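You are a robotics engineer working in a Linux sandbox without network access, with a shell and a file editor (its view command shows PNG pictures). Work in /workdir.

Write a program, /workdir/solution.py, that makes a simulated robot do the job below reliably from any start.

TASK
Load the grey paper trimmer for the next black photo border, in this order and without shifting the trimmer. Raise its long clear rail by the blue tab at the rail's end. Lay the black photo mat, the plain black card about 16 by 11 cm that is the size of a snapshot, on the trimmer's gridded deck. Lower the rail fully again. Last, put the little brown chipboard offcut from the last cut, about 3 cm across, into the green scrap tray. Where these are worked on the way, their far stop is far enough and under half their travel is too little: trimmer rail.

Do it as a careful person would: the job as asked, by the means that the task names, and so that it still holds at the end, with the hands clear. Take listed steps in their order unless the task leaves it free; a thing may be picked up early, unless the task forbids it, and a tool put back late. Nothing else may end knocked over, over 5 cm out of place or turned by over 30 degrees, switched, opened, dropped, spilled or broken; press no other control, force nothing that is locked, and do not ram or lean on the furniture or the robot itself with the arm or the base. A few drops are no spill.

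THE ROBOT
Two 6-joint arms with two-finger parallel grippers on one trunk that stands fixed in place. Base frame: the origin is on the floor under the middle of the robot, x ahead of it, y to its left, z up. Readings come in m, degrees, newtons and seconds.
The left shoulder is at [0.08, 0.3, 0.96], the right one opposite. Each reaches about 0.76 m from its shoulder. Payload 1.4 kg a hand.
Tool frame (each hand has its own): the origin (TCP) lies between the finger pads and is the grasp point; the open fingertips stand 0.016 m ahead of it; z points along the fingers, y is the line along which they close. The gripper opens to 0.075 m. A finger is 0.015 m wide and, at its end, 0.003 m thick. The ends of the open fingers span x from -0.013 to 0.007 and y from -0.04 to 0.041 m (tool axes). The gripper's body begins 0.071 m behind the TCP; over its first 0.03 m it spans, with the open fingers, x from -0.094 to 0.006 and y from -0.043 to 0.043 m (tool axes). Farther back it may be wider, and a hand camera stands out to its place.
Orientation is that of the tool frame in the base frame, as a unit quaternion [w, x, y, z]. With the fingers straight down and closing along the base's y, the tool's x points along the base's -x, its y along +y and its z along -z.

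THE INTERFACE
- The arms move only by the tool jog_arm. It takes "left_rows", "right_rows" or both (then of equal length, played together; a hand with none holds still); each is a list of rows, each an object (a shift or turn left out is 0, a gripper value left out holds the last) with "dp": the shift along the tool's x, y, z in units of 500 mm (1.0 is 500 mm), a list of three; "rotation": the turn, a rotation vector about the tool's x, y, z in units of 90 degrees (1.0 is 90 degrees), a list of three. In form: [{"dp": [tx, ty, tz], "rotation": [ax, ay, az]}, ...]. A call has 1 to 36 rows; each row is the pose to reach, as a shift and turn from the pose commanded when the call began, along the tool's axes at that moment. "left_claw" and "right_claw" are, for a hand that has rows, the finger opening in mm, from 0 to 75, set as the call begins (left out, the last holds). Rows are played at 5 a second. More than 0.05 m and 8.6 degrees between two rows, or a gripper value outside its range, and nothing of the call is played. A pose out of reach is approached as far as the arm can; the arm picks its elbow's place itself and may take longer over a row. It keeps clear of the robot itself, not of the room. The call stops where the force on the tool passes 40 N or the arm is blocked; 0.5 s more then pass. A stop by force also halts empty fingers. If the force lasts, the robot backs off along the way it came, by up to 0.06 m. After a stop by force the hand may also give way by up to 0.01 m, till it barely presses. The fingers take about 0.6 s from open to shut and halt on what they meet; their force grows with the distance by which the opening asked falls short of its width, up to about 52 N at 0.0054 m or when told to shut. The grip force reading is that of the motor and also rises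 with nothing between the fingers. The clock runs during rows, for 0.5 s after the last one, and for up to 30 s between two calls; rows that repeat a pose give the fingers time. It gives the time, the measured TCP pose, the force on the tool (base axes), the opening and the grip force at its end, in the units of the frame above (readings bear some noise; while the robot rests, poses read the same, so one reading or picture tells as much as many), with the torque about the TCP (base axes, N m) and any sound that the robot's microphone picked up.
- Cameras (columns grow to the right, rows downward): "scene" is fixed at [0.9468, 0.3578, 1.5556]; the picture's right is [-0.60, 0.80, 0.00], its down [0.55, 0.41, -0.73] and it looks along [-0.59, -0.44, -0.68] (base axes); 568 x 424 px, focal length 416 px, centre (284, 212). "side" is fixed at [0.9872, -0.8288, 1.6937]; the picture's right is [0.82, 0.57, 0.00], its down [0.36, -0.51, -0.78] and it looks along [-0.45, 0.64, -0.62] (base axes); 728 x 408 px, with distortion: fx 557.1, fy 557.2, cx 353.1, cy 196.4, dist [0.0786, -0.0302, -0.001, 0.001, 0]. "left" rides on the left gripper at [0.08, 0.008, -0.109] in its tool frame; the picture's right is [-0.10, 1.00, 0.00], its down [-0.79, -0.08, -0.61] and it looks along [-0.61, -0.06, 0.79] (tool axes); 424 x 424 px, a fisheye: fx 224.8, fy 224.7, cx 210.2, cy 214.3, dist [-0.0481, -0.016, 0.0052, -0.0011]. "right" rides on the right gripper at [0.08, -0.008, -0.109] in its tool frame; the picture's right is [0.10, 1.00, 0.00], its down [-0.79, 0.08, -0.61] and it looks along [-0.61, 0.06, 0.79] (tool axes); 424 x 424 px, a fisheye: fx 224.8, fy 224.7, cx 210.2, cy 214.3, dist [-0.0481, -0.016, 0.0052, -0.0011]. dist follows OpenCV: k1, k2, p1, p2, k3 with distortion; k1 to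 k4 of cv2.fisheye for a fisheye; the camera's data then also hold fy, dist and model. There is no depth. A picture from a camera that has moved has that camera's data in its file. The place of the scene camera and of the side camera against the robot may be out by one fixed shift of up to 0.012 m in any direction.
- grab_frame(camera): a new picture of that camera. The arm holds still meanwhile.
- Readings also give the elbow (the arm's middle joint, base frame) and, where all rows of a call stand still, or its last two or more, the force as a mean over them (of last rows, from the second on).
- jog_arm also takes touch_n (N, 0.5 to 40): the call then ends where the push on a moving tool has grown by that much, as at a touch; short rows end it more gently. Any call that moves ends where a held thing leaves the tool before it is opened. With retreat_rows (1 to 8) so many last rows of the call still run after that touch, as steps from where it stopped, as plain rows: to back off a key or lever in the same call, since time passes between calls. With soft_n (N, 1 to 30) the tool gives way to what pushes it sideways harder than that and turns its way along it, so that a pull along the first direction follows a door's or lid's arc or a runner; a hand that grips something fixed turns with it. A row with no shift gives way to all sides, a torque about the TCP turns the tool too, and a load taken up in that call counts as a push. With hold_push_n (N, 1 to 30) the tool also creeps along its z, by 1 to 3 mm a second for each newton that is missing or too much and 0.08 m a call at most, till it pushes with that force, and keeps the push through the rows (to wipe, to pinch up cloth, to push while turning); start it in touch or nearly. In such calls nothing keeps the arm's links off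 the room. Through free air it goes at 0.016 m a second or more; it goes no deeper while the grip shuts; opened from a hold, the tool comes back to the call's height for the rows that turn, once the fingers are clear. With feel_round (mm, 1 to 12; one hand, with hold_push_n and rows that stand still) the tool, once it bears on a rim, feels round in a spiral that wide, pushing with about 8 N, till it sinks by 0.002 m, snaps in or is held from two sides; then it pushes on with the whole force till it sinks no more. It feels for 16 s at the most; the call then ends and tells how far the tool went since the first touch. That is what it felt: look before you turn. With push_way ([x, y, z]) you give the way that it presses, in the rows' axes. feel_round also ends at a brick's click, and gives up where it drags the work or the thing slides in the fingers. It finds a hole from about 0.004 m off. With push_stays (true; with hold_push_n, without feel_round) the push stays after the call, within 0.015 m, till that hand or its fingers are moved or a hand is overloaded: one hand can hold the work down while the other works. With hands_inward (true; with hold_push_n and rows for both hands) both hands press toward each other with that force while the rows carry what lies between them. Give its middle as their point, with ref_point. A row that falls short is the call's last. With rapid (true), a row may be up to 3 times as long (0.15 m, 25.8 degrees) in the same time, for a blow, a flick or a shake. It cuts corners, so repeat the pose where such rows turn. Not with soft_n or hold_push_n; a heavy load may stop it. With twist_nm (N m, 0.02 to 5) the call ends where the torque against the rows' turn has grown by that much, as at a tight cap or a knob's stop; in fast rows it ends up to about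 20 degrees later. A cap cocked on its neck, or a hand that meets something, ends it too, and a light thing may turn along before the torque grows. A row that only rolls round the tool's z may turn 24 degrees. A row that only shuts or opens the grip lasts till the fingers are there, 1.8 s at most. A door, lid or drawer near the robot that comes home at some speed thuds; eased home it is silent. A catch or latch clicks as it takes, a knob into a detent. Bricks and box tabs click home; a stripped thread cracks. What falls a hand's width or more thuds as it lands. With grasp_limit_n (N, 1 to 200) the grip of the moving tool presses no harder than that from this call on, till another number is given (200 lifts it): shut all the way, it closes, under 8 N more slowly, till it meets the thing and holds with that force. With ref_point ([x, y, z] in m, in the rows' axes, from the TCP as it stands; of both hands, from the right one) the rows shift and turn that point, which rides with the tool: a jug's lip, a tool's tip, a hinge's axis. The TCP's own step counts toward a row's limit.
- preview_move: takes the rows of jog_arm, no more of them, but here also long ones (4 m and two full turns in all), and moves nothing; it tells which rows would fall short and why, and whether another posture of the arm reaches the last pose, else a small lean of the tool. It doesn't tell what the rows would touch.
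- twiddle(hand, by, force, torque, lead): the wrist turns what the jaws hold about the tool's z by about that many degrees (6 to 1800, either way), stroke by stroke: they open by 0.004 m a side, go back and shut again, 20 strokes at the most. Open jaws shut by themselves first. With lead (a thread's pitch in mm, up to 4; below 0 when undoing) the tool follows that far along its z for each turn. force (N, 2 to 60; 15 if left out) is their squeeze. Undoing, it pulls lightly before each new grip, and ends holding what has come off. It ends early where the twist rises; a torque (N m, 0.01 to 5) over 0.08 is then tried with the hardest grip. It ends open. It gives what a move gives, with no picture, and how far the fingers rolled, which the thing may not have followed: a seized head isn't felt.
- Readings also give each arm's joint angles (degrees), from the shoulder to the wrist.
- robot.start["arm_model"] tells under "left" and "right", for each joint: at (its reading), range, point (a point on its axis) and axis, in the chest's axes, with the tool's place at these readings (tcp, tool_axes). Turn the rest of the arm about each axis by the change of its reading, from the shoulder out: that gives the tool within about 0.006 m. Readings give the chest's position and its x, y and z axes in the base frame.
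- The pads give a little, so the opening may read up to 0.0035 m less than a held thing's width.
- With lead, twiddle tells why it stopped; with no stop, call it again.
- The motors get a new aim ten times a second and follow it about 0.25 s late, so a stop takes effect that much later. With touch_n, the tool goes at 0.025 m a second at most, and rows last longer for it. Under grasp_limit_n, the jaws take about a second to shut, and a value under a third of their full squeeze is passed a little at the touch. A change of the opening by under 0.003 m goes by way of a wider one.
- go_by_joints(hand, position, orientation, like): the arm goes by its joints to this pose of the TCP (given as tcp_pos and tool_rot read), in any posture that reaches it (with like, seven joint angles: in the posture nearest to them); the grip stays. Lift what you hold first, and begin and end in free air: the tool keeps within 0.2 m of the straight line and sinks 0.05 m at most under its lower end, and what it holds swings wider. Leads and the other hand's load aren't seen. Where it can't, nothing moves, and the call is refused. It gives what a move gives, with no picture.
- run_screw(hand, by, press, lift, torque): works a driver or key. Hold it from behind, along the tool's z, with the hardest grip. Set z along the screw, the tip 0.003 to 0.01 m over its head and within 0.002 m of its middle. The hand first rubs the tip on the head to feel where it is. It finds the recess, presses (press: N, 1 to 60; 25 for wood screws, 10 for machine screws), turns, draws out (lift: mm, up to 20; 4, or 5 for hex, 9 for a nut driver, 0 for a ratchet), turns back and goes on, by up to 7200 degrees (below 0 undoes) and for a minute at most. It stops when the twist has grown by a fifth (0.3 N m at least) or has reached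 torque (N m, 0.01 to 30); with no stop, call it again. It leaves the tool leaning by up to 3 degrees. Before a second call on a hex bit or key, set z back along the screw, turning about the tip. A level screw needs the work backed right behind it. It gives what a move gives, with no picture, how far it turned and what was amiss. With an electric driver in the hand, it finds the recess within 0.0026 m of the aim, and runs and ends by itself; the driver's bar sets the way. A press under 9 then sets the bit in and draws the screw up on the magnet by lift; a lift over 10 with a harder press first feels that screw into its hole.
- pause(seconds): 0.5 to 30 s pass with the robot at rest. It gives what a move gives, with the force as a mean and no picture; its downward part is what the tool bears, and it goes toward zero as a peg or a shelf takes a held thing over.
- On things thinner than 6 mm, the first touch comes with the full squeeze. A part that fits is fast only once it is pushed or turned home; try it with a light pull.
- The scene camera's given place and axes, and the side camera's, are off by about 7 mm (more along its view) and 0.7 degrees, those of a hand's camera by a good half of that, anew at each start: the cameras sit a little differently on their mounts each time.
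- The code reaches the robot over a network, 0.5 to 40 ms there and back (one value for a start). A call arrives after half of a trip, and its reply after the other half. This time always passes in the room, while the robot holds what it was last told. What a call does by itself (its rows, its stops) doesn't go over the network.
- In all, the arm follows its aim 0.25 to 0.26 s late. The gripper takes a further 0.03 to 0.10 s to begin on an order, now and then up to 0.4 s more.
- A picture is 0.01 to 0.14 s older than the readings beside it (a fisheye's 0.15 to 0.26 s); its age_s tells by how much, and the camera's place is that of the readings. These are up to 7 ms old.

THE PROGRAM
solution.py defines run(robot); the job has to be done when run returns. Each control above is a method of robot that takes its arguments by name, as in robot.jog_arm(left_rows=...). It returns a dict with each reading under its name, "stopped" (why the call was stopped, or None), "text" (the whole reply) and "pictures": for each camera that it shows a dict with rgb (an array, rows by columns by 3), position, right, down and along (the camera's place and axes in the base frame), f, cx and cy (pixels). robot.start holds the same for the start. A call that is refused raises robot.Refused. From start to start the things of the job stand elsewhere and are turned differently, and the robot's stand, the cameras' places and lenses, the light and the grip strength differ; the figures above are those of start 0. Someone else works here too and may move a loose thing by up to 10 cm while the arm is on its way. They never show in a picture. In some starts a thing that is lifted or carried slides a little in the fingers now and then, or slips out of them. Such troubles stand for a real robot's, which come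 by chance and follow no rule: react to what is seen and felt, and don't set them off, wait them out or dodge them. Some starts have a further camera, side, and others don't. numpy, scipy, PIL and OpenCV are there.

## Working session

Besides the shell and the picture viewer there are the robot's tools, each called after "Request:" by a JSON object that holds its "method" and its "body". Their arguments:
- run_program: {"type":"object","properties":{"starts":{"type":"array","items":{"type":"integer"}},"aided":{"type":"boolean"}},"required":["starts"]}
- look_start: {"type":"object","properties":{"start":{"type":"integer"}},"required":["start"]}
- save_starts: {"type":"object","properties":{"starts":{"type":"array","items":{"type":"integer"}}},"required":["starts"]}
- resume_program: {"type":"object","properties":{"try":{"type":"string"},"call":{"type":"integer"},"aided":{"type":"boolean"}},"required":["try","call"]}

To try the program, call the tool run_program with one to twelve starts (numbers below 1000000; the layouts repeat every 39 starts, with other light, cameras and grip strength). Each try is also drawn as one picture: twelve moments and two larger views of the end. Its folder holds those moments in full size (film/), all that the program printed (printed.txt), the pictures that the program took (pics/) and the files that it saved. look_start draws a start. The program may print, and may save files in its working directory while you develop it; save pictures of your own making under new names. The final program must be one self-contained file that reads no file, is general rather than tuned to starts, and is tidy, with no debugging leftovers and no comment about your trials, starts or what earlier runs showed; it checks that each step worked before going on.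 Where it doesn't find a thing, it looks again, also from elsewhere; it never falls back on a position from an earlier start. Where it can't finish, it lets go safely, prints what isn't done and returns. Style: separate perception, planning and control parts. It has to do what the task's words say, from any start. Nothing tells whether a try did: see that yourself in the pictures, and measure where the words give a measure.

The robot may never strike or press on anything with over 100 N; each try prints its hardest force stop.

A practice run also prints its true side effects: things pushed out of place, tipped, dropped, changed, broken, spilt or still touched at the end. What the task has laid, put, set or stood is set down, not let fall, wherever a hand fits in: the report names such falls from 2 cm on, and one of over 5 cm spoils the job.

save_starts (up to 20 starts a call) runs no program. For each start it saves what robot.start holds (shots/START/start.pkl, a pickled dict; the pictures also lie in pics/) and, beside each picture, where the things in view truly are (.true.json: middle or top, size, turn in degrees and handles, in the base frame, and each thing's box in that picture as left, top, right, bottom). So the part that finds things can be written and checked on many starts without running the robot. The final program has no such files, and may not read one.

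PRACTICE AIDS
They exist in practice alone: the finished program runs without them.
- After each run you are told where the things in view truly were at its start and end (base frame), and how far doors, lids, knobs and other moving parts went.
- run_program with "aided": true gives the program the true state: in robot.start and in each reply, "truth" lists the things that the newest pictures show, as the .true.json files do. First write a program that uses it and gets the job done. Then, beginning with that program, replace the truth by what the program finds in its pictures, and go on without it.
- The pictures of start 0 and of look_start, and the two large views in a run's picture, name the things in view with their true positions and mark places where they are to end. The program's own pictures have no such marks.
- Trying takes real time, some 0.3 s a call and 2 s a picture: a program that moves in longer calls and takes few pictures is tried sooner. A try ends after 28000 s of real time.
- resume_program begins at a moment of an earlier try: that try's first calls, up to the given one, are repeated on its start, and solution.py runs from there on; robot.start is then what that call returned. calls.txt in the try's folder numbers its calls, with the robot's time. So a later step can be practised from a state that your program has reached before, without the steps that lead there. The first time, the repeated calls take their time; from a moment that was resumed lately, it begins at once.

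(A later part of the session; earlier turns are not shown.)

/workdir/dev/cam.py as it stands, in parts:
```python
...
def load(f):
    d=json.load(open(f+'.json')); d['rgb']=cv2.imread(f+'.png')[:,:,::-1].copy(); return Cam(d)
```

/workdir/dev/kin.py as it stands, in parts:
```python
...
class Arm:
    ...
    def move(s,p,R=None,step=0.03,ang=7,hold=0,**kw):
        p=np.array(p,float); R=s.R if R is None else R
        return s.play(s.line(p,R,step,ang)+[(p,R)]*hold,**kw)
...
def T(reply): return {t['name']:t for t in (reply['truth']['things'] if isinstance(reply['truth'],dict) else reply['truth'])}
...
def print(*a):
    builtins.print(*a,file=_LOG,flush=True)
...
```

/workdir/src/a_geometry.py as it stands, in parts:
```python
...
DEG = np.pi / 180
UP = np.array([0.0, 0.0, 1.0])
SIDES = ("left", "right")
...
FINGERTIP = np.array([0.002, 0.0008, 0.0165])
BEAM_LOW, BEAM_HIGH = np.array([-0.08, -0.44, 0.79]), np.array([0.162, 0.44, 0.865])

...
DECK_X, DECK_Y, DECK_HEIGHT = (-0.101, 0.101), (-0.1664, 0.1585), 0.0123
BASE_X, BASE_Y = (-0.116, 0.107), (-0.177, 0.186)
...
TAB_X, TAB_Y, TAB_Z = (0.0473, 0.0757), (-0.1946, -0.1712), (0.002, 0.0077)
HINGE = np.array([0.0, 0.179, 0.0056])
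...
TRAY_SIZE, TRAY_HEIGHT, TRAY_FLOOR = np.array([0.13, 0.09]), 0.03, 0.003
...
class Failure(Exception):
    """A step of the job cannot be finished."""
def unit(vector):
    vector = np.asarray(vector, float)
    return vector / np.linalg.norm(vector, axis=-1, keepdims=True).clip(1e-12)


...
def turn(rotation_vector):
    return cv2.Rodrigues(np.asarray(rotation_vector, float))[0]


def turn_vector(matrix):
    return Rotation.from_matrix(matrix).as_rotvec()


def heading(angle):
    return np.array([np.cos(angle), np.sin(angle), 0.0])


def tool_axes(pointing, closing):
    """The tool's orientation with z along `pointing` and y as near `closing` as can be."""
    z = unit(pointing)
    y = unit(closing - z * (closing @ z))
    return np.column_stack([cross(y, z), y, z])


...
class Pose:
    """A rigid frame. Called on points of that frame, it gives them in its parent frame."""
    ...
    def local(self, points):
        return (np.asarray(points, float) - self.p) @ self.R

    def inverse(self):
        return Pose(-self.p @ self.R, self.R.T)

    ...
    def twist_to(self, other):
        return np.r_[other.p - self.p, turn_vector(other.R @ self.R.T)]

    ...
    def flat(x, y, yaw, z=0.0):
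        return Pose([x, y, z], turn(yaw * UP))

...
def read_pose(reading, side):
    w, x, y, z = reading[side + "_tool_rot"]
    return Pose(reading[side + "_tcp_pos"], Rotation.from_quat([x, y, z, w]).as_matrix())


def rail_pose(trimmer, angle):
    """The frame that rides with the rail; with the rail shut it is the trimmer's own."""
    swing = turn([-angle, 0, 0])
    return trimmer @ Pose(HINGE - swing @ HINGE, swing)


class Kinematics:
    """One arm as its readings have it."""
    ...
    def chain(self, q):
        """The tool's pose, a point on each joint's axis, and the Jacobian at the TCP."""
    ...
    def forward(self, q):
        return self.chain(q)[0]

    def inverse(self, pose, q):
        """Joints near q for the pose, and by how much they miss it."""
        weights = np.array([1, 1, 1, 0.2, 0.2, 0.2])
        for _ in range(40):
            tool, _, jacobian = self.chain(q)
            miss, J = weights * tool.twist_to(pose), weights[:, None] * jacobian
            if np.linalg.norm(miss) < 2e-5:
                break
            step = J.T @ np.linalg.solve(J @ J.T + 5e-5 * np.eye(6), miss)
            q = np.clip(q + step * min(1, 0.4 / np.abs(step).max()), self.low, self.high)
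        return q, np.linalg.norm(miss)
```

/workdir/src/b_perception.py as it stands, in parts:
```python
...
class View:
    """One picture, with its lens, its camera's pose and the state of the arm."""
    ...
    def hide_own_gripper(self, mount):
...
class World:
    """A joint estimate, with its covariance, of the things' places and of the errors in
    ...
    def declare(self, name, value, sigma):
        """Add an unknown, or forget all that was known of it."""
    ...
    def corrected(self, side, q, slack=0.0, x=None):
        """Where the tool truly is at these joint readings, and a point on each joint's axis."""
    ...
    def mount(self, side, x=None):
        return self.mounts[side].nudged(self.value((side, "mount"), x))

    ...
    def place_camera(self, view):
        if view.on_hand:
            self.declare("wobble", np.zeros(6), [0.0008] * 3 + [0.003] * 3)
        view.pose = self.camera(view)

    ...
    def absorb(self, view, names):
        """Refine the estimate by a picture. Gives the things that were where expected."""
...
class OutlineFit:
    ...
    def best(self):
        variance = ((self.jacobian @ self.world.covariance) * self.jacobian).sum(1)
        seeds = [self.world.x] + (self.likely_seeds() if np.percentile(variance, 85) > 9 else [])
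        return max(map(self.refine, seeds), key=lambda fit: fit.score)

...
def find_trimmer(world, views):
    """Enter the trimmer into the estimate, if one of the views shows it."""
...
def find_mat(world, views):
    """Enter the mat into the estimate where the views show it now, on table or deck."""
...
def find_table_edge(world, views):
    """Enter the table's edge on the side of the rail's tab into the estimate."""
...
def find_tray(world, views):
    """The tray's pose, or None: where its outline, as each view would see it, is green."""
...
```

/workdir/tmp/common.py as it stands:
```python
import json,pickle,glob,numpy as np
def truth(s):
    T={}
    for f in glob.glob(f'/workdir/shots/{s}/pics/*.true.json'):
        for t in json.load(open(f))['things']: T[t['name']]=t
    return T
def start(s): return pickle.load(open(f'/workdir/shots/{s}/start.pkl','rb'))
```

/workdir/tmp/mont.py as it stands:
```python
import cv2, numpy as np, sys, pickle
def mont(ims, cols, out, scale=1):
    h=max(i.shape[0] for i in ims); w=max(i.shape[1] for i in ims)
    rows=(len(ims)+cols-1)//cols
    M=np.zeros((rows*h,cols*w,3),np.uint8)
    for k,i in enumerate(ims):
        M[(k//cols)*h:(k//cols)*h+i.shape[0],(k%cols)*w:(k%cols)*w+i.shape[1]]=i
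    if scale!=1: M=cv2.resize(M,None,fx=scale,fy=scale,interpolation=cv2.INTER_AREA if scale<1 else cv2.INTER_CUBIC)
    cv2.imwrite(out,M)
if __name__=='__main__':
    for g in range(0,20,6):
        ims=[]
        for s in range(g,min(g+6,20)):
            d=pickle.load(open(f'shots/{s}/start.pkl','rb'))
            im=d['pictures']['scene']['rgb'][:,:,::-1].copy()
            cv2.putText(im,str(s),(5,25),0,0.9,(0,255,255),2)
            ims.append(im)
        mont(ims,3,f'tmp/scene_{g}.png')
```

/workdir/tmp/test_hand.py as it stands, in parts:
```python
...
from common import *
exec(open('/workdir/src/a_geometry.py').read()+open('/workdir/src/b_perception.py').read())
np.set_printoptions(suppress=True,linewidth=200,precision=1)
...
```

```bash
cd /workdir && cat > src/c_planning.py <<'E'

# ======================================================================================
# Planning
# ======================================================================================

class Goal(namedtuple("Goal", "point R opening spot firmness margin",
                      defaults=(FINGERTIP, (20, 20, 20), 0.008))):
    """The tool's `spot` is to be at `point`. Each of its axes is drawn towards that of R
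    with its own firmness, and all but the fingers' ends keep `margin` from everything."""

    def shifted(self, shift):
        return self._replace(point=self.point + shift)

    def towards(self, other, share):
        swing = turn(share * turn_vector(other.R @ self.R.T))
        return other._replace(point=self.point + share * (other.point - self.point),
                              spot=self.spot + share * (other.spot - self.spot), R=swing @ self.R)


Posture = namedtuple("Posture", "q cost feasible")


def box(pose, xs, ys, zs):
    spans = np.array([xs, ys, zs])
    return pose @ Pose(spans.mean(1)), np.ptp(spans, axis=1) / 2


def arm_hull(world, side, q, opening):
    """The tool's pose, and spheres (x, y, z, radius) round the arm from the elbow on."""
    tool, joints = world.corrected(side, q)
    half = opening / 2
    paired = np.array([[0.002, half + 0.024, -0.06, 0.004], [-0.02, half + 0.031, -0.06, 0.004],
                       [-0.04, half + 0.028, -0.066, 0.004], [-0.005, 0.032, -0.082, 0.013],
                       [-0.044, 0.032, -0.082, 0.013], [-0.083, 0.032, -0.082, 0.013]])
    middle = [[0.088, world.mounts[side].p[1], -0.12, 0.022], [0.04, 0, -0.12, 0.012],
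              [-0.07, 0, -0.095, 0.025], [-0.043, 0, -0.12, 0.037], [-0.043, 0, -0.165, 0.037]]
    hand = np.vstack([paired, paired * [1, -1, 1, 1], middle])
    links = np.vstack([joints[4], np.linspace(joints[3], joints[2], 5)])
    return tool, np.vstack([np.c_[tool(hand[:, :3]), hand[:, 3]], np.c_[links, np.full(6, 0.043)]])


class Planner:
    """Postures and paths for one arm, among the things as they are known now."""

    # How far the joints keep from their limits, and the elbow from being straight.
    LOW_MARGIN, HIGH_MARGIN = np.radians([[4, 4, 24, 3, 10, 3], [4, 4, 6, 3, 10, 3]])

    def __init__(self, world, side, other):
        self.world, self.side, self.kinematics = world, side, world.kinematics[side]
        self.low = self.kinematics.low + self.LOW_MARGIN
        self.high = self.kinematics.high - self.HIGH_MARGIN
        self.other_arm = arm_hull(world, other.side, other.q, other.opening)[1]
        poses, halves = zip(*self.obstacles())
        self.centres = np.array([pose.p for pose in poses])[:, None]
        self.axes, self.halves = np.array([pose.R for pose in poses]), np.array(halves)[:, None]

    def obstacles(self):
        world = self.world
        yield box(Pose(np.zeros(3)), *zip(BEAM_LOW, BEAM_HIGH))
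        for kinematics in world.kinematics.values():
            yield box(Pose(kinematics.points[0]), (-0.05, 0.05), (-0.05, 0.05), (-0.06, 0.08))
        if "edge" in world.slots:
            yield box(world.pose("edge"), (-2, 2), (0, 2), (-0.2, 0))
        else:
            yield box(Pose(world.table_z * UP), (-2, 2), (-2, 2), (-0.2, 0))
        if "trimmer" in world.slots:
            trimmer = world.pose("trimmer")
            yield box(trimmer, BASE_X, BASE_Y, (-DECK_HEIGHT, 0))
            yield box(trimmer, BASE_X, (0.13, BASE_Y[1]), (0, 0.015))
            if world.rail_angle is not None:
                yield box(rail_pose(trimmer, world.rail_angle), TAB_X, (TAB_Y[0], HINGE[1]), TAB_Z)
        if world.tray:
            for side, wall in itertools.product((-1, 1), (0, 1)):
                spans = np.outer(TRAY_SIZE / 2, [-1, 1])
                spans[wall] = side * (TRAY_SIZE[wall] / 2 - np.array([0, 0.003]))
                yield box(world.tray, *spans, (0, TRAY_HEIGHT))

    def gaps(self, q, opening):
        """The tool's pose and the free distance round each sphere of the arm."""
        tool, hull = arm_hull(self.world, self.side, q, opening)
        beyond = np.abs((hull[:, :3] - self.centres) @ self.axes) - self.halves
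        to_boxes = np.linalg.norm(beyond.clip(0), axis=-1) + beyond.max(-1).clip(None, 0)
        to_arm = (np.linalg.norm(hull[:, :3] - self.other_arm[:, None, :3], axis=-1)
                  - self.other_arm[:, 3:] - 0.03)
        return tool, np.minimum(to_boxes.min(0), to_arm.min(0)) - hull[:, 3]

    def azimuth(self, point):
        x, y, _ = point - self.kinematics.points[0]
        return np.arctan2(y, x)

    def leaning(self, point, lean, roll=0.0):
        """The tool pointing down at a point, leaning away from the shoulder and rolled."""
        bearing = self.azimuth(point)
        pointing = np.sin(lean) * heading(bearing) - np.cos(lean) * UP
        return tool_axes(pointing, heading(bearing + np.pi / 2)) @ turn(roll * UP)

    def solve(self, goal, seed):
        """The posture near `seed` that meets the goal best."""
        def faults(q):
            tool, gaps = self.gaps(q, goal.opening)
            return np.r_[2000 * (tool(goal.spot) - goal.point), 2000 * (goal.margin - gaps).clip(0),
                         ((tool.R - goal.R) * goal.firmness).ravel(), 0.2 * (q - seed)]

        result = least_squares(faults, np.clip(seed, self.low + 1e-4, self.high - 1e-4),
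                               bounds=(self.low, self.high), xtol=1e-4, ftol=1e-4, max_nfev=60)
        return Posture(result.x, np.sum(result.fun[:-6] ** 2), np.abs(result.fun[:-15]).max() < 3)

    def posture(self, goal):
        """The best posture for the goal, whatever the arm's present one."""
        pose, seeds = Pose(goal.point - goal.R @ goal.spot, goal.R), []
        for wrist in (0.9, -0.3):
            guess = np.array([-self.azimuth(pose([0, 0, -0.17])), 0.6, 1.5, wrist, np.pi / 2, 0])
            seeds.append(self.kinematics.inverse(pose, guess, self.low, self.high))
        return self.solve(goal, min(seeds, key=lambda seed: seed[1])[0])

    def along(self, goals, seed=None, step=0.02):
        """Postures along straight lines through the goals, or None where that cannot be done."""
        postures = [self.posture(goals[0]) if seed is None else self.solve(goals[0], seed)]
        for start, end in zip(goals, goals[1:]):
            size = max(np.linalg.norm(end.point - start.point),
                       0.12 * np.linalg.norm(turn_vector(end.R @ start.R.T)))
            for share in np.linspace(0, 1, int(size / step) + 2)[1:]:
                if not postures[-1].feasible:
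                    return None
                postures.append(self.solve(start.towards(end, share), postures[-1].q))
        return postures if postures[-1].feasible else None

    def transit(self, start, end, opening):
        """Waypoints in joint space from one posture to another through free air."""
        def room(q):
            tool, gaps = self.gaps(q, opening)
            return np.r_[gaps, tool(FINGERTIP)[2] - self.world.table_z - 0.03]

        needed = np.minimum(np.minimum(room(start), room(end)) - 0.003, 0.03)

        def clear(a, b):
            steps = np.linspace(a, b, int(np.abs(b - a).max() / 0.07) + 2)
            return all((room(q) > needed).all() for q in steps[::-1])

        rng = np.random.default_rng(0)
        for spread in np.linspace(0, 0.8, 400):
            via = np.clip((start + end) / 2 + spread * rng.normal(size=6), self.low, self.high)
            if clear(start, via) and clear(end, via):
                return [via, end]
        return None


def rail_goal(trimmer, angle, inward=0.0):
    """The fingers round the blue tab from the deck's side, one below it and one above, with
    enough play that they cannot drag the trimmer. `inward` is towards the hinge."""
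    rail = rail_pose(trimmer, angle)
    dip = np.interp(angle, [3 * DEG, 25 * DEG], [27 * DEG, 0])
    R = rail.R @ tool_axes([np.cos(dip), 0.12, -np.sin(dip)], UP)
    point = rail([TAB_X[0] + 0.01, TAB_Y[0] + 0.0065 + inward, np.mean(TAB_Z)])
    return Goal(point, R, 0.03, FINGERTIP - [0, 0, 0.009], (2, 5, 2), 0.006)
E
cat > src/d_control.py <<'E'


# ======================================================================================
# Control
# ======================================================================================

class Arm:
    """Drives one arm along paths in joint space, making up for the joints' friction."""

    FRICTION_LAG = np.radians([0.2, 0.72, 0.38, 0.35, 0.33, 0.33])
    STIFFNESS = np.array([80, 80, 80, 30, 15, 15])
    LEVERS = np.array([0.6, 0.6, 0.45, 0.25, 0.18, 0.06])

    def __init__(self, robot, side, kinematics):
        self.robot, self.side, self.kinematics = robot, side, kinematics
        self.note(robot.start)
        self.aim = self.command = self.q
        self.commanded_pose = read_pose(robot.start, side)

    def note(self, reading):
        q = np.radians(reading[self.side + "_joint angles"])[Kinematics.MOVING]
        tool, _, jacobian = self.kinematics.chain(q)
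        J, miss = jacobian[:3], reading[self.side + "_tcp_pos"] - tool.p
        self.q = q + J.T @ np.linalg.solve(J @ J.T + 0.02 * np.eye(3), miss)
        self.opening = reading[self.side + "_grip_width"]

    @property
    def state(self):
        return ArmState(self.side, self.q, np.tanh((self.q - self.command) / 0.002), self.opening)

    def swing_to(self, q):
        """Let the robot find its own way to a posture in free air."""
        pose = self.kinematics.forward(q)
        x, y, z, w = Rotation.from_matrix(pose.R).as_quat().tolist()
        reply = self.robot.go_by_joints(hand=self.side, position=pose.p.tolist(),
                                        orientation=[w, x, y, z],
                                        like=np.degrees(np.insert(q, 2, 0)).tolist())
        self.aim = q
        return self.conclude(reply, q)

    def conclude(self, reply, command):
        """Take in the reply to a move. Tells whether the move ran to its end."""
        self.note(reply)
        if reply["stopped"] or "commanded pose is now" in reply["text"]:
            self.aim = self.command = self.q
            self.commanded_pose = read_pose(reply, self.side)
            return False
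        self.command, self.commanded_pose = command, self.kinematics.forward(command)
        return True

    def play(self, commands, **options):
        for first in range(0, len(commands), 36):
            batch, origin = commands[first:first + 36], self.commanded_pose.inverse()
            steps = [origin @ self.kinematics.forward(q) for q in batch]
            rows = [{"dp": (step.p / 0.5).tolist(),
                     "rotation": (turn_vector(step.R) / (np.pi / 2)).tolist()} for step in steps]
            if not self.conclude(self.robot.jog_arm(**{self.side + "_rows": rows}, **options), batch[-1]):
                return False
        return True

    def grip(self, opening, force=200):
        return self.play([self.command] * 5, grasp_limit_n=force,
                         **{self.side + "_claw": float(1000 * opening)})

    def timed(self, waypoints, speed):
        """The path from the present aim as one posture a row, easing in and out."""
        knots = np.array([self.aim, *waypoints])
        fine = np.vstack([np.linspace(a, b, 8) for a, b in zip(knots, knots[1:])])
        poses = [self.kinematics.forward(q) for q in fine]
        twists = np.array([a.twist_to(b) for a, b in zip(poses, poses[1:])])
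        rows = np.max([np.linalg.norm(twists[:, :3], axis=1) / (0.2 * speed),
                       np.linalg.norm(twists[:, 3:], axis=1) / min(1.2 * speed, 5 * DEG),
                       np.abs(np.diff(fine, axis=0)).max(1) / (6 * DEG)], axis=0)
        clock = np.r_[0, np.cumsum(rows + 1e-9)]
        pace = np.r_[0.5, np.ones(int(clock[-1])), 0.5, 0.2]
        times = np.cumsum(pace) / pace.sum() * clock[-1]
        return np.column_stack([np.interp(times, clock, column) for column in fine.T])

    def follow(self, waypoints, speed=0.13, press=0.0):
        """Go through the postures, the fingertips pressing down with `press` newtons."""
        lead, commands = (self.command - self.aim).clip(-self.FRICTION_LAG, self.FRICTION_LAG), []
        for q in self.timed(waypoints, speed):
            lead = (lead + 12 * (q - self.aim)).clip(-self.FRICTION_LAG, self.FRICTION_LAG)
            commands.append(q + lead - press * self.kinematics.chain(q)[2][2] / self.STIFFNESS)
            self.aim = q
        return self.play(commands + commands[-1:])

    def settle(self, tolerance=0.0015):
        """Nudge the joints that have stuck short of their aim or slid past it."""
        for _ in range(6):
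            there, here = (self.kinematics.forward(q)(FINGERTIP) for q in (self.aim, self.q))
            if np.linalg.norm(there - here) < tolerance:
                return
            miss = self.aim - self.q
            lag = np.maximum(np.sign(miss) * (self.command - self.q), 0.9 * self.FRICTION_LAG)
            nudged = self.aim + np.sign(miss) * lag
            self.play([np.where(np.abs(miss) * self.LEVERS > 0.0007, nudged, self.command)] * 2)
E
python - <<'E'
p='/workdir/src/a_geometry.py'; s=open(p).read()
s=s.replace('def inverse(self, pose, q):','def inverse(self, pose, q, low, high):').replace('self.low, self.high)\n        return q','low, high)\n        return q')
open(p,'w').write(s)
E
cat > tmp/simworld.py <<'E'
import sys,time; sys.path[:0]=['/workdir/tmp']
from common import *
exec(''.join(open(f'/workdir/src/{n}.py').read() for n in('a_geometry','b_perception','c_planning')))
np.set_printoptions(suppress=True,linewidth=200,precision=0)
def true_world(s):
    st=start(s); t=truth(s); W=World(st); d=t['trimmer deck']
    W.declare('table',[0.76],[1e-3]); W.declare('trimmer',[*d['top'][:2],d['yaw']*DEG,0.0123,0.023],[1e-3]*5)
    tr=W.pose('trimmer'); W.declare('edge',[*tr([-0.237,-0.11,0])[:2],tr.yaw],[1e-3]*3)
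    m=t.get('black photo mat'); c=np.array(m['own_corners']) if m else None
    W.declare('mat',[*(m['centre'] if m else tr([-0.237,0.03,0]))[:2],np.arctan2(*(c[1]-c[0])[1::-1]) if m else tr.yaw],[1e-3]*3)
    y=t['green scrap tray']; W.tray=Pose.flat(*y['centre'][:2],y['yaw']*DEG,0.76)
    o=t.get('chipboard offcut'); W.offcut=o and Pose.flat(*o['centre'][:2],o['yaw']*DEG,0.76)
    return W
def parked(W,side):
    s=1 if side=='right' else -1
    return ArmState(side,np.radians([s*75,-15,120,60,90,0]),0,0.075)
E
cat > tmp/t_rail.py <<'E'
from simworld import *
for s in (0,13,2,11,6,15):
    W=true_world(s); W.rail_angle=None; P=Planner(W,'left',parked(W,'right')); tr=W.pose('trimmer'); t0=time.time()
    q=None
    for a in (0,10,30,60,80,90,100):
        g=rail_goal(tr,a*DEG,0.005*(a>0)); p=P.posture(g) if q is None else P.solve(g,q); q=p.q
        tool,gaps=P.gaps(q,0.03)
        if a in(0,60,90,100): print(s,a,np.degrees(q),p.feasible,round(p.cost,1),(tool(g.spot)-g.point)*1e3,np.degrees(turn_vector(g.R.T@tool.R)),round(gaps.min()*1e3),gaps.argmin())
    print(time.time()-t0)
E
cd tmp && python t_rail.py
```

```text
0 0 [ 63.  83.  46.  -9. 114. -79.] True 0.0 [-0.  0.  0.] [-0. -0.  0.] 18 6
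0 60 [ 42.  45.  54.   0.  92. -31.] True 0.0 [-0.  0.  0.] [ 0.  3. -0.] 96 21
0 90 [20. 61. 26. -5. 68.  1.] True 0.5 [-0.  0. -0.] [ -2. -14.   0.] 166 22
0 100 [ 18.  69.  26. -26.  79.  14.] True 3.3 [-0.  0. -0.] [-12. -30.   1.] 170 22
0.7071590423583984
13 0 [ 54.  67.  83. -32. 106. -83.] True 0.0 [-0.  0.  0.] [-0. -0.  0.] 18 6
13 60 [ 30.  34.  75. -14.  78. -33.] True 0.0 [-0.  0. -0.] [-0. -0.  0.] 154 21
13 90 [ 10.  63.  26. -10.  59.   4.] True 0.8 [-0.  0. -0.] [ -4. -16.   1.] 174 22
13 100 [ 11.  70.  26. -29.  84.   8.] True 8.1 [-0.  0. -0.] [-25. -32.   7.] 176 22
0.8038716316223145
2 0 [ 65.  73.  76. -36. 115. -82.] True 0.4 [-0.  0. -0.] [-6. -1.  1.] 6 21
2 60 [ 41.  30.  81. -16.  90. -31.] True 0.0 [-0.  0. -0.] [-0. -0.  0.] 102 20
2 90 [18. 51. 32. 14. 63. -4.] True 0.0 [-0.  0. -0.] [-0. -1.  0.] 166 22
2 100 [11. 59. 26.  1. 58. 10.] True 0.2 [-0.  0. -0.] [ -1. -10.   0.] 172 22
1.0493700504302979
11 0 [ 60.  68.  79. -29. 110. -81.] True 0.0 [-0.  0.  0.] [-0. -0.  0.] 13 21
11 60 [ 35.  32.  79. -15.  84. -32.] True 0.0 [-0.  0. -0.] [-0. -0.  0.] 131 20
11 90 [13. 57. 26.  7. 59. -2.] True 0.1 [-0.  0. -0.] [-1. -6.  0.] 170 22
11 100 [  9.  65.  26. -15.  62.  15.] True 1.2 [-0.  0. -0.] [ -5. -20.   1.] 176 22
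0.9647364616394043
6 0 [ 29.  50. 126. -54. 123. -73.] True 0.0 [-0.  0.  0.] [-0. -0.  0.] 18 6
6 60 [ -7.  -8. 129. -28.  85. -32.] True 0.0 [-0. -0.  0.] [-0. -2.  0.] 148 20
6 90 [-40.   9.  95.  -5.  51.  -7.] True 0.0 [-0. -0. -0.] [-0. -0.  0.] 179 22
6 100 [-47.  21.  80.  -1.  42.   1.] True 0.0 [-0. -0. -0.] [-0. -0.  0.] 169 22
0.8530199527740479
15 0 [ 25.  47. 143. -69. 120. -75.] True 0.0 [-0.  0.  0.] [ 0. -0. -0.] 18 6
15 60 [-19. -17. 134. -22.  75. -33.] True 0.0 [-0. -0. -0.] [-0. -0.  0.] 140 19
15 90 [-50.   9.  94.  -3.  40.  -9.] True 0.0 [-0. -0. -0.] [-0. -0.  0.] 179 22
15 100 [-56.  23.  77.   2.  33.  -1.] True 0.0 [-0. -0. -0.] [-0. -0.  0.] 168 22
0.8854918479919434
```

```bash
cd /workdir && python -c "
import pickle
for s in (0,15,6):
  d=pickle.load(open(f'shots/{s}/start.pkl','rb'))
  for k in('left','right'):
    m=d['arm_model'][k]; print(s,k,m['at'],d[k+'_joint angles'],m['axis'],m['range'] if s==0 else '')
"; python - <<'E'
import sys; sys.path[:0]=['/workdir/tmp']
from common import *
from mont import mont
ims=[]
for s in (6,15,21):
    p=start(s)['pictures']; ims+=[p['scene']['rgb'][...,::-1],p['side']['rgb'][:,100:668,::-1]]
mont(ims[::2]+ims[1::2],3,'/workdir/tmp/a.png',0.9)
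E
```

```text
0 left [0.33, 26.54, 0.0, 93.22, 59.78, 90.43, -0.24] [0.3, 26.5, 0.0, 93.2, 59.8, 90.4, -0.2] [[0.0, 0.0, -1.0], [0.0058, 1.0, 0.0], [0.0, 0.0, 0.0], [0.0058, 1.0, 0.0], [0.0058, 1.0, 0.0], [1.0, -0.0058, 0.0079], [-0.0079, -0.0075, 0.9999]] [[-148.0, 173.0], [-88.0, 118.0], [0.0, 0.0], [2.0, 175.0], [-88.0, 88.0], [2.0, 178.0], [-118.0, 118.0]]
0 right [-0.2, 26.73, 0.0, 93.29, 59.74, 89.6, -0.33] [-0.2, 26.7, 0.0, 93.3, 59.7, 89.6, -0.3] [[0.0, 0.0, 1.0], [0.0035, 1.0, 0.0], [0.0, 0.0, 0.0], [0.0035, 1.0, 0.0], [0.0035, 1.0, 0.0], [-1.0, 0.0035, -0.0043], [0.0043, 0.007, -1.0]] [[-148.0, 173.0], [-88.0, 118.0], [0.0, 0.0], [2.0, 175.0], [-88.0, 88.0], [2.0, 178.0], [-118.0, 118.0]]
15 left [-62.02, 24.55, 0.0, 97.06, 58.29, 90.29, -61.86] [-62.0, 24.6, 0.0, 97.1, 58.3, 90.3, -61.9] [[0.0, 0.0, -1.0], [-0.8831, 0.4692, 0.0], [0.0, 0.0, 0.0], [-0.8831, 0.4692, 0.0], [-0.8831, 0.4692, 0.0], [0.4692, 0.8831, 0.0017], [0.0037, -0.0039, 1.0]] 
15 right [0.16, 26.81, 0.0, 93.3, 59.73, 90.0, -0.31] [0.2, 26.8, 0.0, 93.3, 59.7, 90.0, -0.3] [[0.0, 0.0, 1.0], [-0.0028, 1.0, 0.0], [0.0, 0.0, 0.0], [-0.0028, 1.0, 0.0], [-0.0028, 1.0, 0.0], [-1.0, -0.0028, -0.0027], [0.0027, 0.0001, -1.0]] 
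6 left [0.25, 26.7, 0.0, 93.11, 60.11, 90.48, -0.28] [0.3, 26.7, 0.0, 93.1, 60.1, 90.5, -0.3] [[0.0, 0.0, -1.0], [0.0044, 1.0, 0.0], [0.0, 0.0, 0.0], [0.0044, 1.0, 0.0], [0.0044, 1.0, 0.0], [1.0, -0.0044, 0.0013], [-0.0014, -0.0084, 1.0]] 
6 right [0.22, 26.79, 0.0, 93.26, 59.75, 90.13, -0.32] [0.2, 26.8, 0.0, 93.3, 59.8, 90.1, -0.3] [[0.0, 0.0, 1.0], [-0.0038, 1.0, 0.0], [0.0, 0.0, 0.0], [-0.0038, 1.0, 0.0], [-0.0038, 1.0, 0.0], [-1.0, -0.0038, -0.0035], [0.0035, -0.0022, -1.0]] 
```

View /workdir/tmp/a.png

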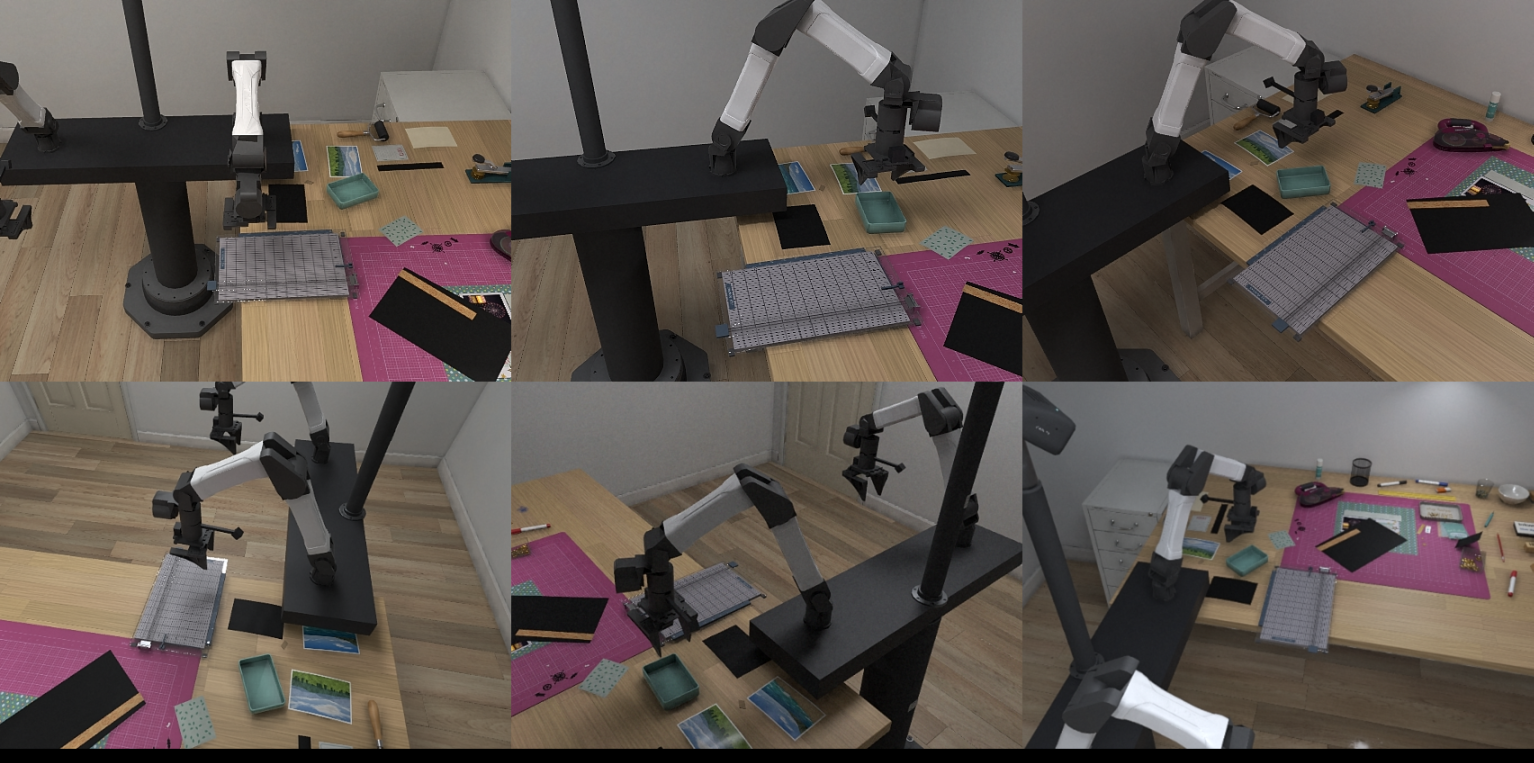

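```bash
cd /workdir && python - <<'E'
p='src/c_planning.py'; s=open(p).read()
s=s.replace('''    links = np.vstack([joints[4], np.linspace(joints[3], joints[2], 5)])
    return tool, np.vstack([np.c_[tool(hand[:, :3]), hand[:, 3]], np.c_[links, np.full(6, 0.043)]])''','''    hand[:, :3] = tool(hand[:, :3])
    wrist_motor = 1.8 * joints[4] - 0.8 * hand[-1, :3]
    links = np.vstack([wrist_motor, np.linspace(joints[3], joints[2], 5)])
    return tool, np.vstack([hand, np.c_[links, np.full(6, 0.043)]])''')
s=s.replace('''            guess = np.array([-self.azimuth(pose([0, 0, -0.17])), 0.6, 1.5, wrist, np.pi / 2, 0])
''','''            guess = np.array([swivel, 0.6, 1.5, wrist, np.pi / 2, 0])
''').replace('''        for wrist in (0.9, -0.3):''','''        swivel = self.kinematics.axes[0, 2] * self.azimuth(pose([0, 0, -0.17]))
        for wrist in (0.9, -0.3):''')
s=s.replace('''def rail_goal(''','''def look_goal(planner, point, distance, lean, roll):
    """The hand camera looking past the fingers at a point."""
    spot = planner.world.mounts[planner.side](distance * unit([0, -0.25, 1]))
    return Goal(point, planner.leaning(point, lean, roll), WIDE_OPEN, spot, (5, 5, 5), 0.04)


def rail_goal(''')
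open(p,'w').write(s)
p='src/a_geometry.py'; s=open(p).read()
s=s.replace('BEAM_LOW, BEAM_HIGH =','WIDE_OPEN = 0.075\nPARKED = np.radians([-50, -10, 85, 70, 90, 0])\nBEAM_LOW, BEAM_HIGH =')
open(p,'w').write(s)
E
sed -i 's/np.radians(\[s\*75,-15,120,60,90,0\])/PARKED/' tmp/simworld.py
cat > src/e_job.py <<'E'


# ======================================================================================
# Job
# ======================================================================================

LANDMARKS = ("trimmer", "mat", "edge", "fingers")


class Worker:
    """The robot at the table: its arms, its cameras and what it knows."""

    def __init__(self, robot):
        self.robot, self.world = robot, World(robot.start)
        self.arms = {side: Arm(robot, side, self.world.kinematics[side]) for side in SIDES}
        self.arm = self.arms["left"]
        self.fixed_cameras = [name for name in robot.start["pictures"] if name not in SIDES]

    def planner(self, side=None):
        side = side or self.arm.side
        return Planner(self.world, side, self.arms[SIDES[1 - SIDES.index(side)]].state)

    def travel(self, q):
        """Go to a posture through free air."""
        for _ in range(2):
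            path = self.planner().transit(self.arm.aim, q, self.arm.opening)
            if path is not None and self.arm.follow(path, 0.2):
                return
        raise Failure("the arm finds no free way")

    def trace(self, goals, speed=0.06, press=0.0):
        """Move along straight lines through the goals. Tells whether that was done."""
        postures = self.planner().along(goals, self.arm.aim)
        return bool(postures) and self.arm.follow([p.q for p in postures], speed, press)

    def picture(self, camera):
        arm = self.arms.get(camera)
        view = View(camera, self.robot.grab_frame(camera=camera)["pictures"][camera],
                    arm and arm.state)
        self.world.place_camera(view)
        if arm:
            view.hide_own_gripper(self.world.mount(camera))
        for other in self.arms.values():
            if other is not arm:
                tool, hull = arm_hull(self.world, other.side, other.q, other.opening)
                view.spheres += [*zip(hull[:, :3], hull[:, 3]), (tool([-0.01, 0, -0.03]), 0.055)]
        return view

    def overview(self):
        return [self.picture(camera) for camera in self.fixed_cameras]

    def glance(self, names=LANDMARKS):
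        """A picture from the hand as it stands, which also refines the estimate."""
        view = self.picture(self.arm.side)
        view.confirmed = self.world.absorb(view, names)
        return view

    def look_at(self, point, distance=0.25, lean=15 * DEG, roll=0.0):
        """Bring the hand camera to a point. Gives its view in a list, empty if out of reach."""
        planner = self.planner()
        posture = planner.posture(look_goal(planner, point, distance, lean, roll))
        if not posture.feasible:
            return []
        self.travel(posture.q)
        return [self.glance()]


def survey(worker):
    world = worker.world
    views = worker.overview()
    if not find_trimmer(world, views):
        raise Failure("the trimmer was not found")
    worker.arms["right"].swing_to(PARKED)
    worker.arm.swing_to(worker.arm.q - np.radians([0, 8, 0, 0, 0, 0]))
    views = worker.overview()
    for spot, lean, roll in (([0, 0], 25, 0), ([-0.05, -0.1], 30, -60), ([-0.2, 0.03], 5, 0)):
        views += worker.look_at(world.pose("trimmer")([*spot, 0]), 0.28, lean * DEG, roll * DEG)
    find_mat(world, views)
    find_table_edge(world, views)
    world.tray = find_tray(world, views)
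    for spot, lean, roll in (([-0.1, 0.05], 10, 60), ([-0.1, 0.1], 40, 0)):
        views += worker.look_at(world.pose("trimmer")([*spot, 0]), 0.26, lean * DEG, roll * DEG)


def raise_rail(worker):
    world, arm = worker.world, worker.arm
    world.rail_angle = 0.0
    beside = lambda: rail_goal(world.pose("trimmer"), 0, -0.03)
    above = beside().shifted(0.05 * UP)
    worker.travel(worker.planner().posture(above).q)
    arm.grip(above.opening)
    worker.glance()
    worker.trace([above, beside()])
    worker.glance()
    worker.trace([beside()])
    arm.settle()
    worker.glance()
    world.rail_angle = None
    trimmer = world.pose("trimmer")
    worker.trace([beside(), rail_goal(trimmer, 0)], 0.03)
    arm.settle()
    worker.glance()
    G = lambda a: rail_goal(trimmer, a * DEG, np.interp(a, [4, 10], [0, 0.006]))
    for a0, a1 in ((0, 10), (10, 40), (40, 80), (80, 100)):
        worker.trace([G(a) for a in np.linspace(a0, a1, 6)], 0.07)
        worker.glance()
        worker.overview()
    for a0, a1 in ((100, 60), (60, 20), (20, 0)):
        worker.trace([G(a) for a in np.linspace(a0, a1, 8)], 0.07)
        worker.glance()
        worker.overview()
    worker.trace([G(0), beside(), above])


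def run(robot):
    worker = Worker(robot)
    survey(worker)
    raise_rail(worker)
E
cat > dev/harness.py <<'E'


# ---------------------------------------------------------------- dev harness
import pickle as _pk, time as _time, traceback as _tb, sys as _sys, copy as _copy
np.set_printoptions(suppress=True, linewidth=200, precision=1)
_LOG = open("log.txt", "w"); _S = dict(n=0, t=0, truth={}, views=[], worker=None)
def log(*a): print(f"[{_S['n']:3d} {_S['t']:5.0f}]", *a, file=_LOG, flush=True)
def _where():
    f = _sys._getframe(2); names = []
    while f and f.f_code.co_name != "run": names.append(f.f_code.co_name); f = f.f_back
    return ">".join(n for n in names[::-1] if n not in ("play", "_w", "<listcomp>", "follow"))[-60:]
class _Robot:
    def __init__(s, r): s.r = r; s.start = r.start; s.Refused = r.Refused
    def __getattr__(s, name):
        def _w(**kw):
            out = getattr(s.r, name)(**kw); _S['n'] += 1; _S['t'] = out.get('t', _S['t']); _S['last'] = out
            if name == "grab_frame": _S['pic'] = out['pictures'][kw['camera']]
            if name == "grab_frame" and out.get('truth'):
                for t in out['truth']:
                    if t['name'] in ("trimmer rail", "black photo mat", "chipboard offcut", "trimmer deck", "green scrap tray"):
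                        d = {k: t[k] for k in ("centre", "top", "now", "yaw", "top_z", "tilt") if k in t and not (k == "centre" and "now" in t)}
                        if 'own_corners' in t:
                            c = np.array(t['own_corners']); d['yaw'] = round(float(np.degrees(np.arctan2(*(c[1]-c[0])[1::-1])))); d['cz'] = [round((z-0.76)*1000) for z in c[:, 2].tolist()]
                        if _S['truth'].get(t['name']) != d: _S['truth'][t['name']] = d; log("   TRUE", t['name'], d)
            return out
        return _w
_conclude = Arm.conclude
def _c(self, reply, command):
    aim = self.aim; ok = _conclude(self, reply, command); W = _S['worker'].world
    e = (self.kinematics.forward(self.q)(FINGERTIP) - self.kinematics.forward(aim)(FINGERTIP)) * 1e3
    tip = W.tool(self.state)(FINGERTIP)
    if "trimmer" in W.slots: T = W.pose("trimmer"); T = Pose.flat(*T.p[:2], T.yaw, W.table_z); tip = T.local(tip); e = e @ T.R
    log(_where(), self.side[0], "tip", tip * 1e3, "miss", e, "F", reply[self.side + "_force"], "w", round(self.opening * 1e3, 1), reply[self.side + "_grip_force"], "" if ok else "STOP " + str(reply["stopped"] or reply["text"][:300]))
    return ok
Arm.conclude = _c
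_absorb = World.absorb
def _a(self, view, names):
    b = view.on_hand and "trimmer" in self.slots and self.pose("trimmer").local(self.tool(view.arm)(FINGERTIP))
    r = _absorb(self, view, names)
    log("   absorb", view.name, "".join(n[0] for n in names), "->", "".join(n[0] for n in r), "" if b is False else (self.pose("trimmer").local(self.tool(view.arm)(FINGERTIP)) - b) * 1e3)
    return r
World.absorb = _a
_picture = Worker.picture
def _p(self, camera):
    v = _picture(self, camera); W = self.world
    _S['views'].append(dict(n=_S['n'], where=_where(), name=camera, pic=_S['pic'], arm=v.arm and tuple(v.arm), spheres=v.spheres, truth=dict(_S['truth']),
        world={k: (("P", x.p, x.R) if isinstance(x, Pose) else _copy.deepcopy(x)) for k, x in vars(W).items() if k not in ("kinematics", "mounts")}))
    return v
Worker.picture = _p
_init = Worker.__init__
def _i(self, robot): _init(self, robot); _S['worker'] = self
Worker.__init__ = _i
_trace = Worker.trace
def _w(self, *a, **k):
    r = _trace(self, *a, **k)
    if not r: log("   TRACE FAILED", _where())
    return r
Worker.trace = _w
def _fmt(r):
    if isinstance(r, Pose):
        T = _S['worker'].world.pose("trimmer"); return f"P{T.local(r.p)[:2]*1e3} {(r.yaw-T.yaw)/DEG:.0f}"
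    if isinstance(r, (tuple, list)) and len(r) < 6: return "(" + ", ".join(map(_fmt, r)) + ")"
    if isinstance(r, (float, np.floating)): return f"{r:.3f}"
    return str(r)[:40].replace("\n", "")
def _spy(name):
    f = globals()[name]
    def _w(*a, **k):
        t0 = _time.process_time(); r = f(*a, **k); log("  ", name, "=>", _fmt(r), f"{_time.process_time()-t0:.1f}s"); return r
    globals()[name] = _w
for _n in [n for n in list(globals()) if n.startswith(("find_", "measure_", "plan_"))]: _spy(_n)
_run = run
def run(robot):
    t0 = _time.process_time()
    try: _run(_Robot(robot))
    except Exception: log(_tb.format_exc()); print(_tb.format_exc()[-600:])
    log("END cpu", round(_time.process_time() - t0))
    _pk.dump(dict(start={k: v for k, v in robot.start.items()}, views=_S['views']), open("views.pkl", "wb"))
E
cat > build.sh <<'E'
#!/bin/sh
# usage: build.sh [final] | build.sh [extra files placed before the harness]
cd /workdir
if [ "$1" = final ]; then cat src/[a-e]_*.py > solution.py; else cat src/[a-e]_*.py "$@" dev/harness.py > solution.py; fi
python -m py_compile solution.py && rm -rf __pycache__ && wc -l solution.py
E
chmod +x build.sh; ./build.sh; df -h /workdir | tail -1
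```

```text
1130 solution.py
/dev/vda        252G  2.2G   79G   3% /
```

Request:
{"method": "run_program", "body": {"starts": [13], "aided": true}}

```text
start 13: the program ran to its end; ended at 81 s after 56 calls; force stops 0; side effects: none; picture: runs/007_start13/film.png
truly, at the start (base frame, m): trimmer rail middle [0.631, -0.037, 0.774], turned to -0.0 degrees (shut 0.0, open 100.0); black photo mat middle [0.453, 0.198, 0.762], its own corners [[0.358, 0.219, 0.76], [0.467, 0.102, 0.76], [0.547, 0.177, 0.76], [0.438, 0.294, 0.76]], 100% lying open; trimmer deck top [0.599, 0.009, 0.771], turned -45.0 degrees; chipboard offcut middle [0.65, 0.259, 0.761], turned 72.0 degrees; green scrap tray middle [0.601, 0.356, 0.775], turned 138.0 degrees; beach snapshot middle [0.318, 0.361, 0.762], its own corners [[0.227, 0.372, 0.76], [0.342, 0.272, 0.76], [0.409, 0.349, 0.76], [0.294, 0.449, 0.761]], 100% lying open; hills snapshot middle [0.463, 0.463, 0.762], its own corners [[0.375, 0.485, 0.76], [0.476, 0.373, 0.76], [0.552, 0.441, 0.76], [0.45, 0.554, 0.76]], 100% lying open; swing-out ruler middle [0.532, 0.098, 0.768], turned to 0.0 degrees (shut 0.0, open 90.0); rubber brayer middle [0.424, 0.601, 0.772], turned -42.0 degrees; journal card middle [0.548, 0.598, 0.761], its own corners [[0.486, 0.585, 0.76], [0.542, 0.534, 0.76], [0.61, 0.61, 0.76], [0.554, 0.661, 0.76]], 100% lying open; paper trimmer middle [0.598, 0.015, 0.77], turned -45.0 degrees; fern card middle [0.756, 0.331, 0.763], its own corners [[0.706, 0.291, 0.76], [0.779, 0.272, 0.763], [0.805, 0.37, 0.762], [0.732, 0.39, 0.76]], 100% lying open; rubber roller middle [0.474, 0.658, 0.776], turned to -0.1 degrees (shut 0.0, open 360.0); narrow black mat middle [0.633,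 0.583, 0.761], its own corners [[0.551, 0.516, 0.76], [0.572, 0.497, 0.76], [0.715, 0.65, 0.76], [0.694, 0.67, 0.76]], 100% lying open; width stop middle [0.725, 0.117, 0.779], slid to 0.0 (shut 0.0, open 0.09); black feather die-cut middle [0.828, 0.334, 0.763], turned -25.0 degrees
truly, at the end (base frame, m): trimmer rail middle [0.633, -0.04, 0.774], turned to -0.0 degrees (shut 0.0, open 100.0); black photo mat middle [0.453, 0.198, 0.762], its own corners [[0.358, 0.219, 0.76], [0.467, 0.102, 0.76], [0.547, 0.177, 0.76], [0.438, 0.294, 0.76]], 100% lying open; trimmer deck top [0.6, 0.006, 0.771], turned -44.0 degrees; chipboard offcut middle [0.65, 0.259, 0.761], turned 72.0 degrees; green scrap tray middle [0.601, 0.356, 0.775], turned 138.0 degrees; paper trimmer middle [0.6, 0.012, 0.77], turned -44.0 degrees; swing-out ruler middle [0.531, 0.092, 0.768], turned to 0.0 degrees (shut 0.0, open 90.0); width stop middle [0.724, 0.116, 0.779], slid to 0.0 (shut 0.0, open 0.09)
truly, parts that move: trimmer rail turns from 0 (shut) to 100 (open) degrees: -0 at the start, -0 to 97.2 on the way, -0 at the end; swing-out ruler turns from 0 (shut) to 90 (open) degrees: 0 at the start, 0 to 0 on the way, 0 at the end; rubber roller turns from 0 (shut) to 360 (open) degrees: -0.1 at the start, -0.1 to -0.1 on the way, -0.1 at the end; width stop slides from 0 (shut) to 90 (open) mm: 0 at the start, 0 to 0 on the way, 0 at the end
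```

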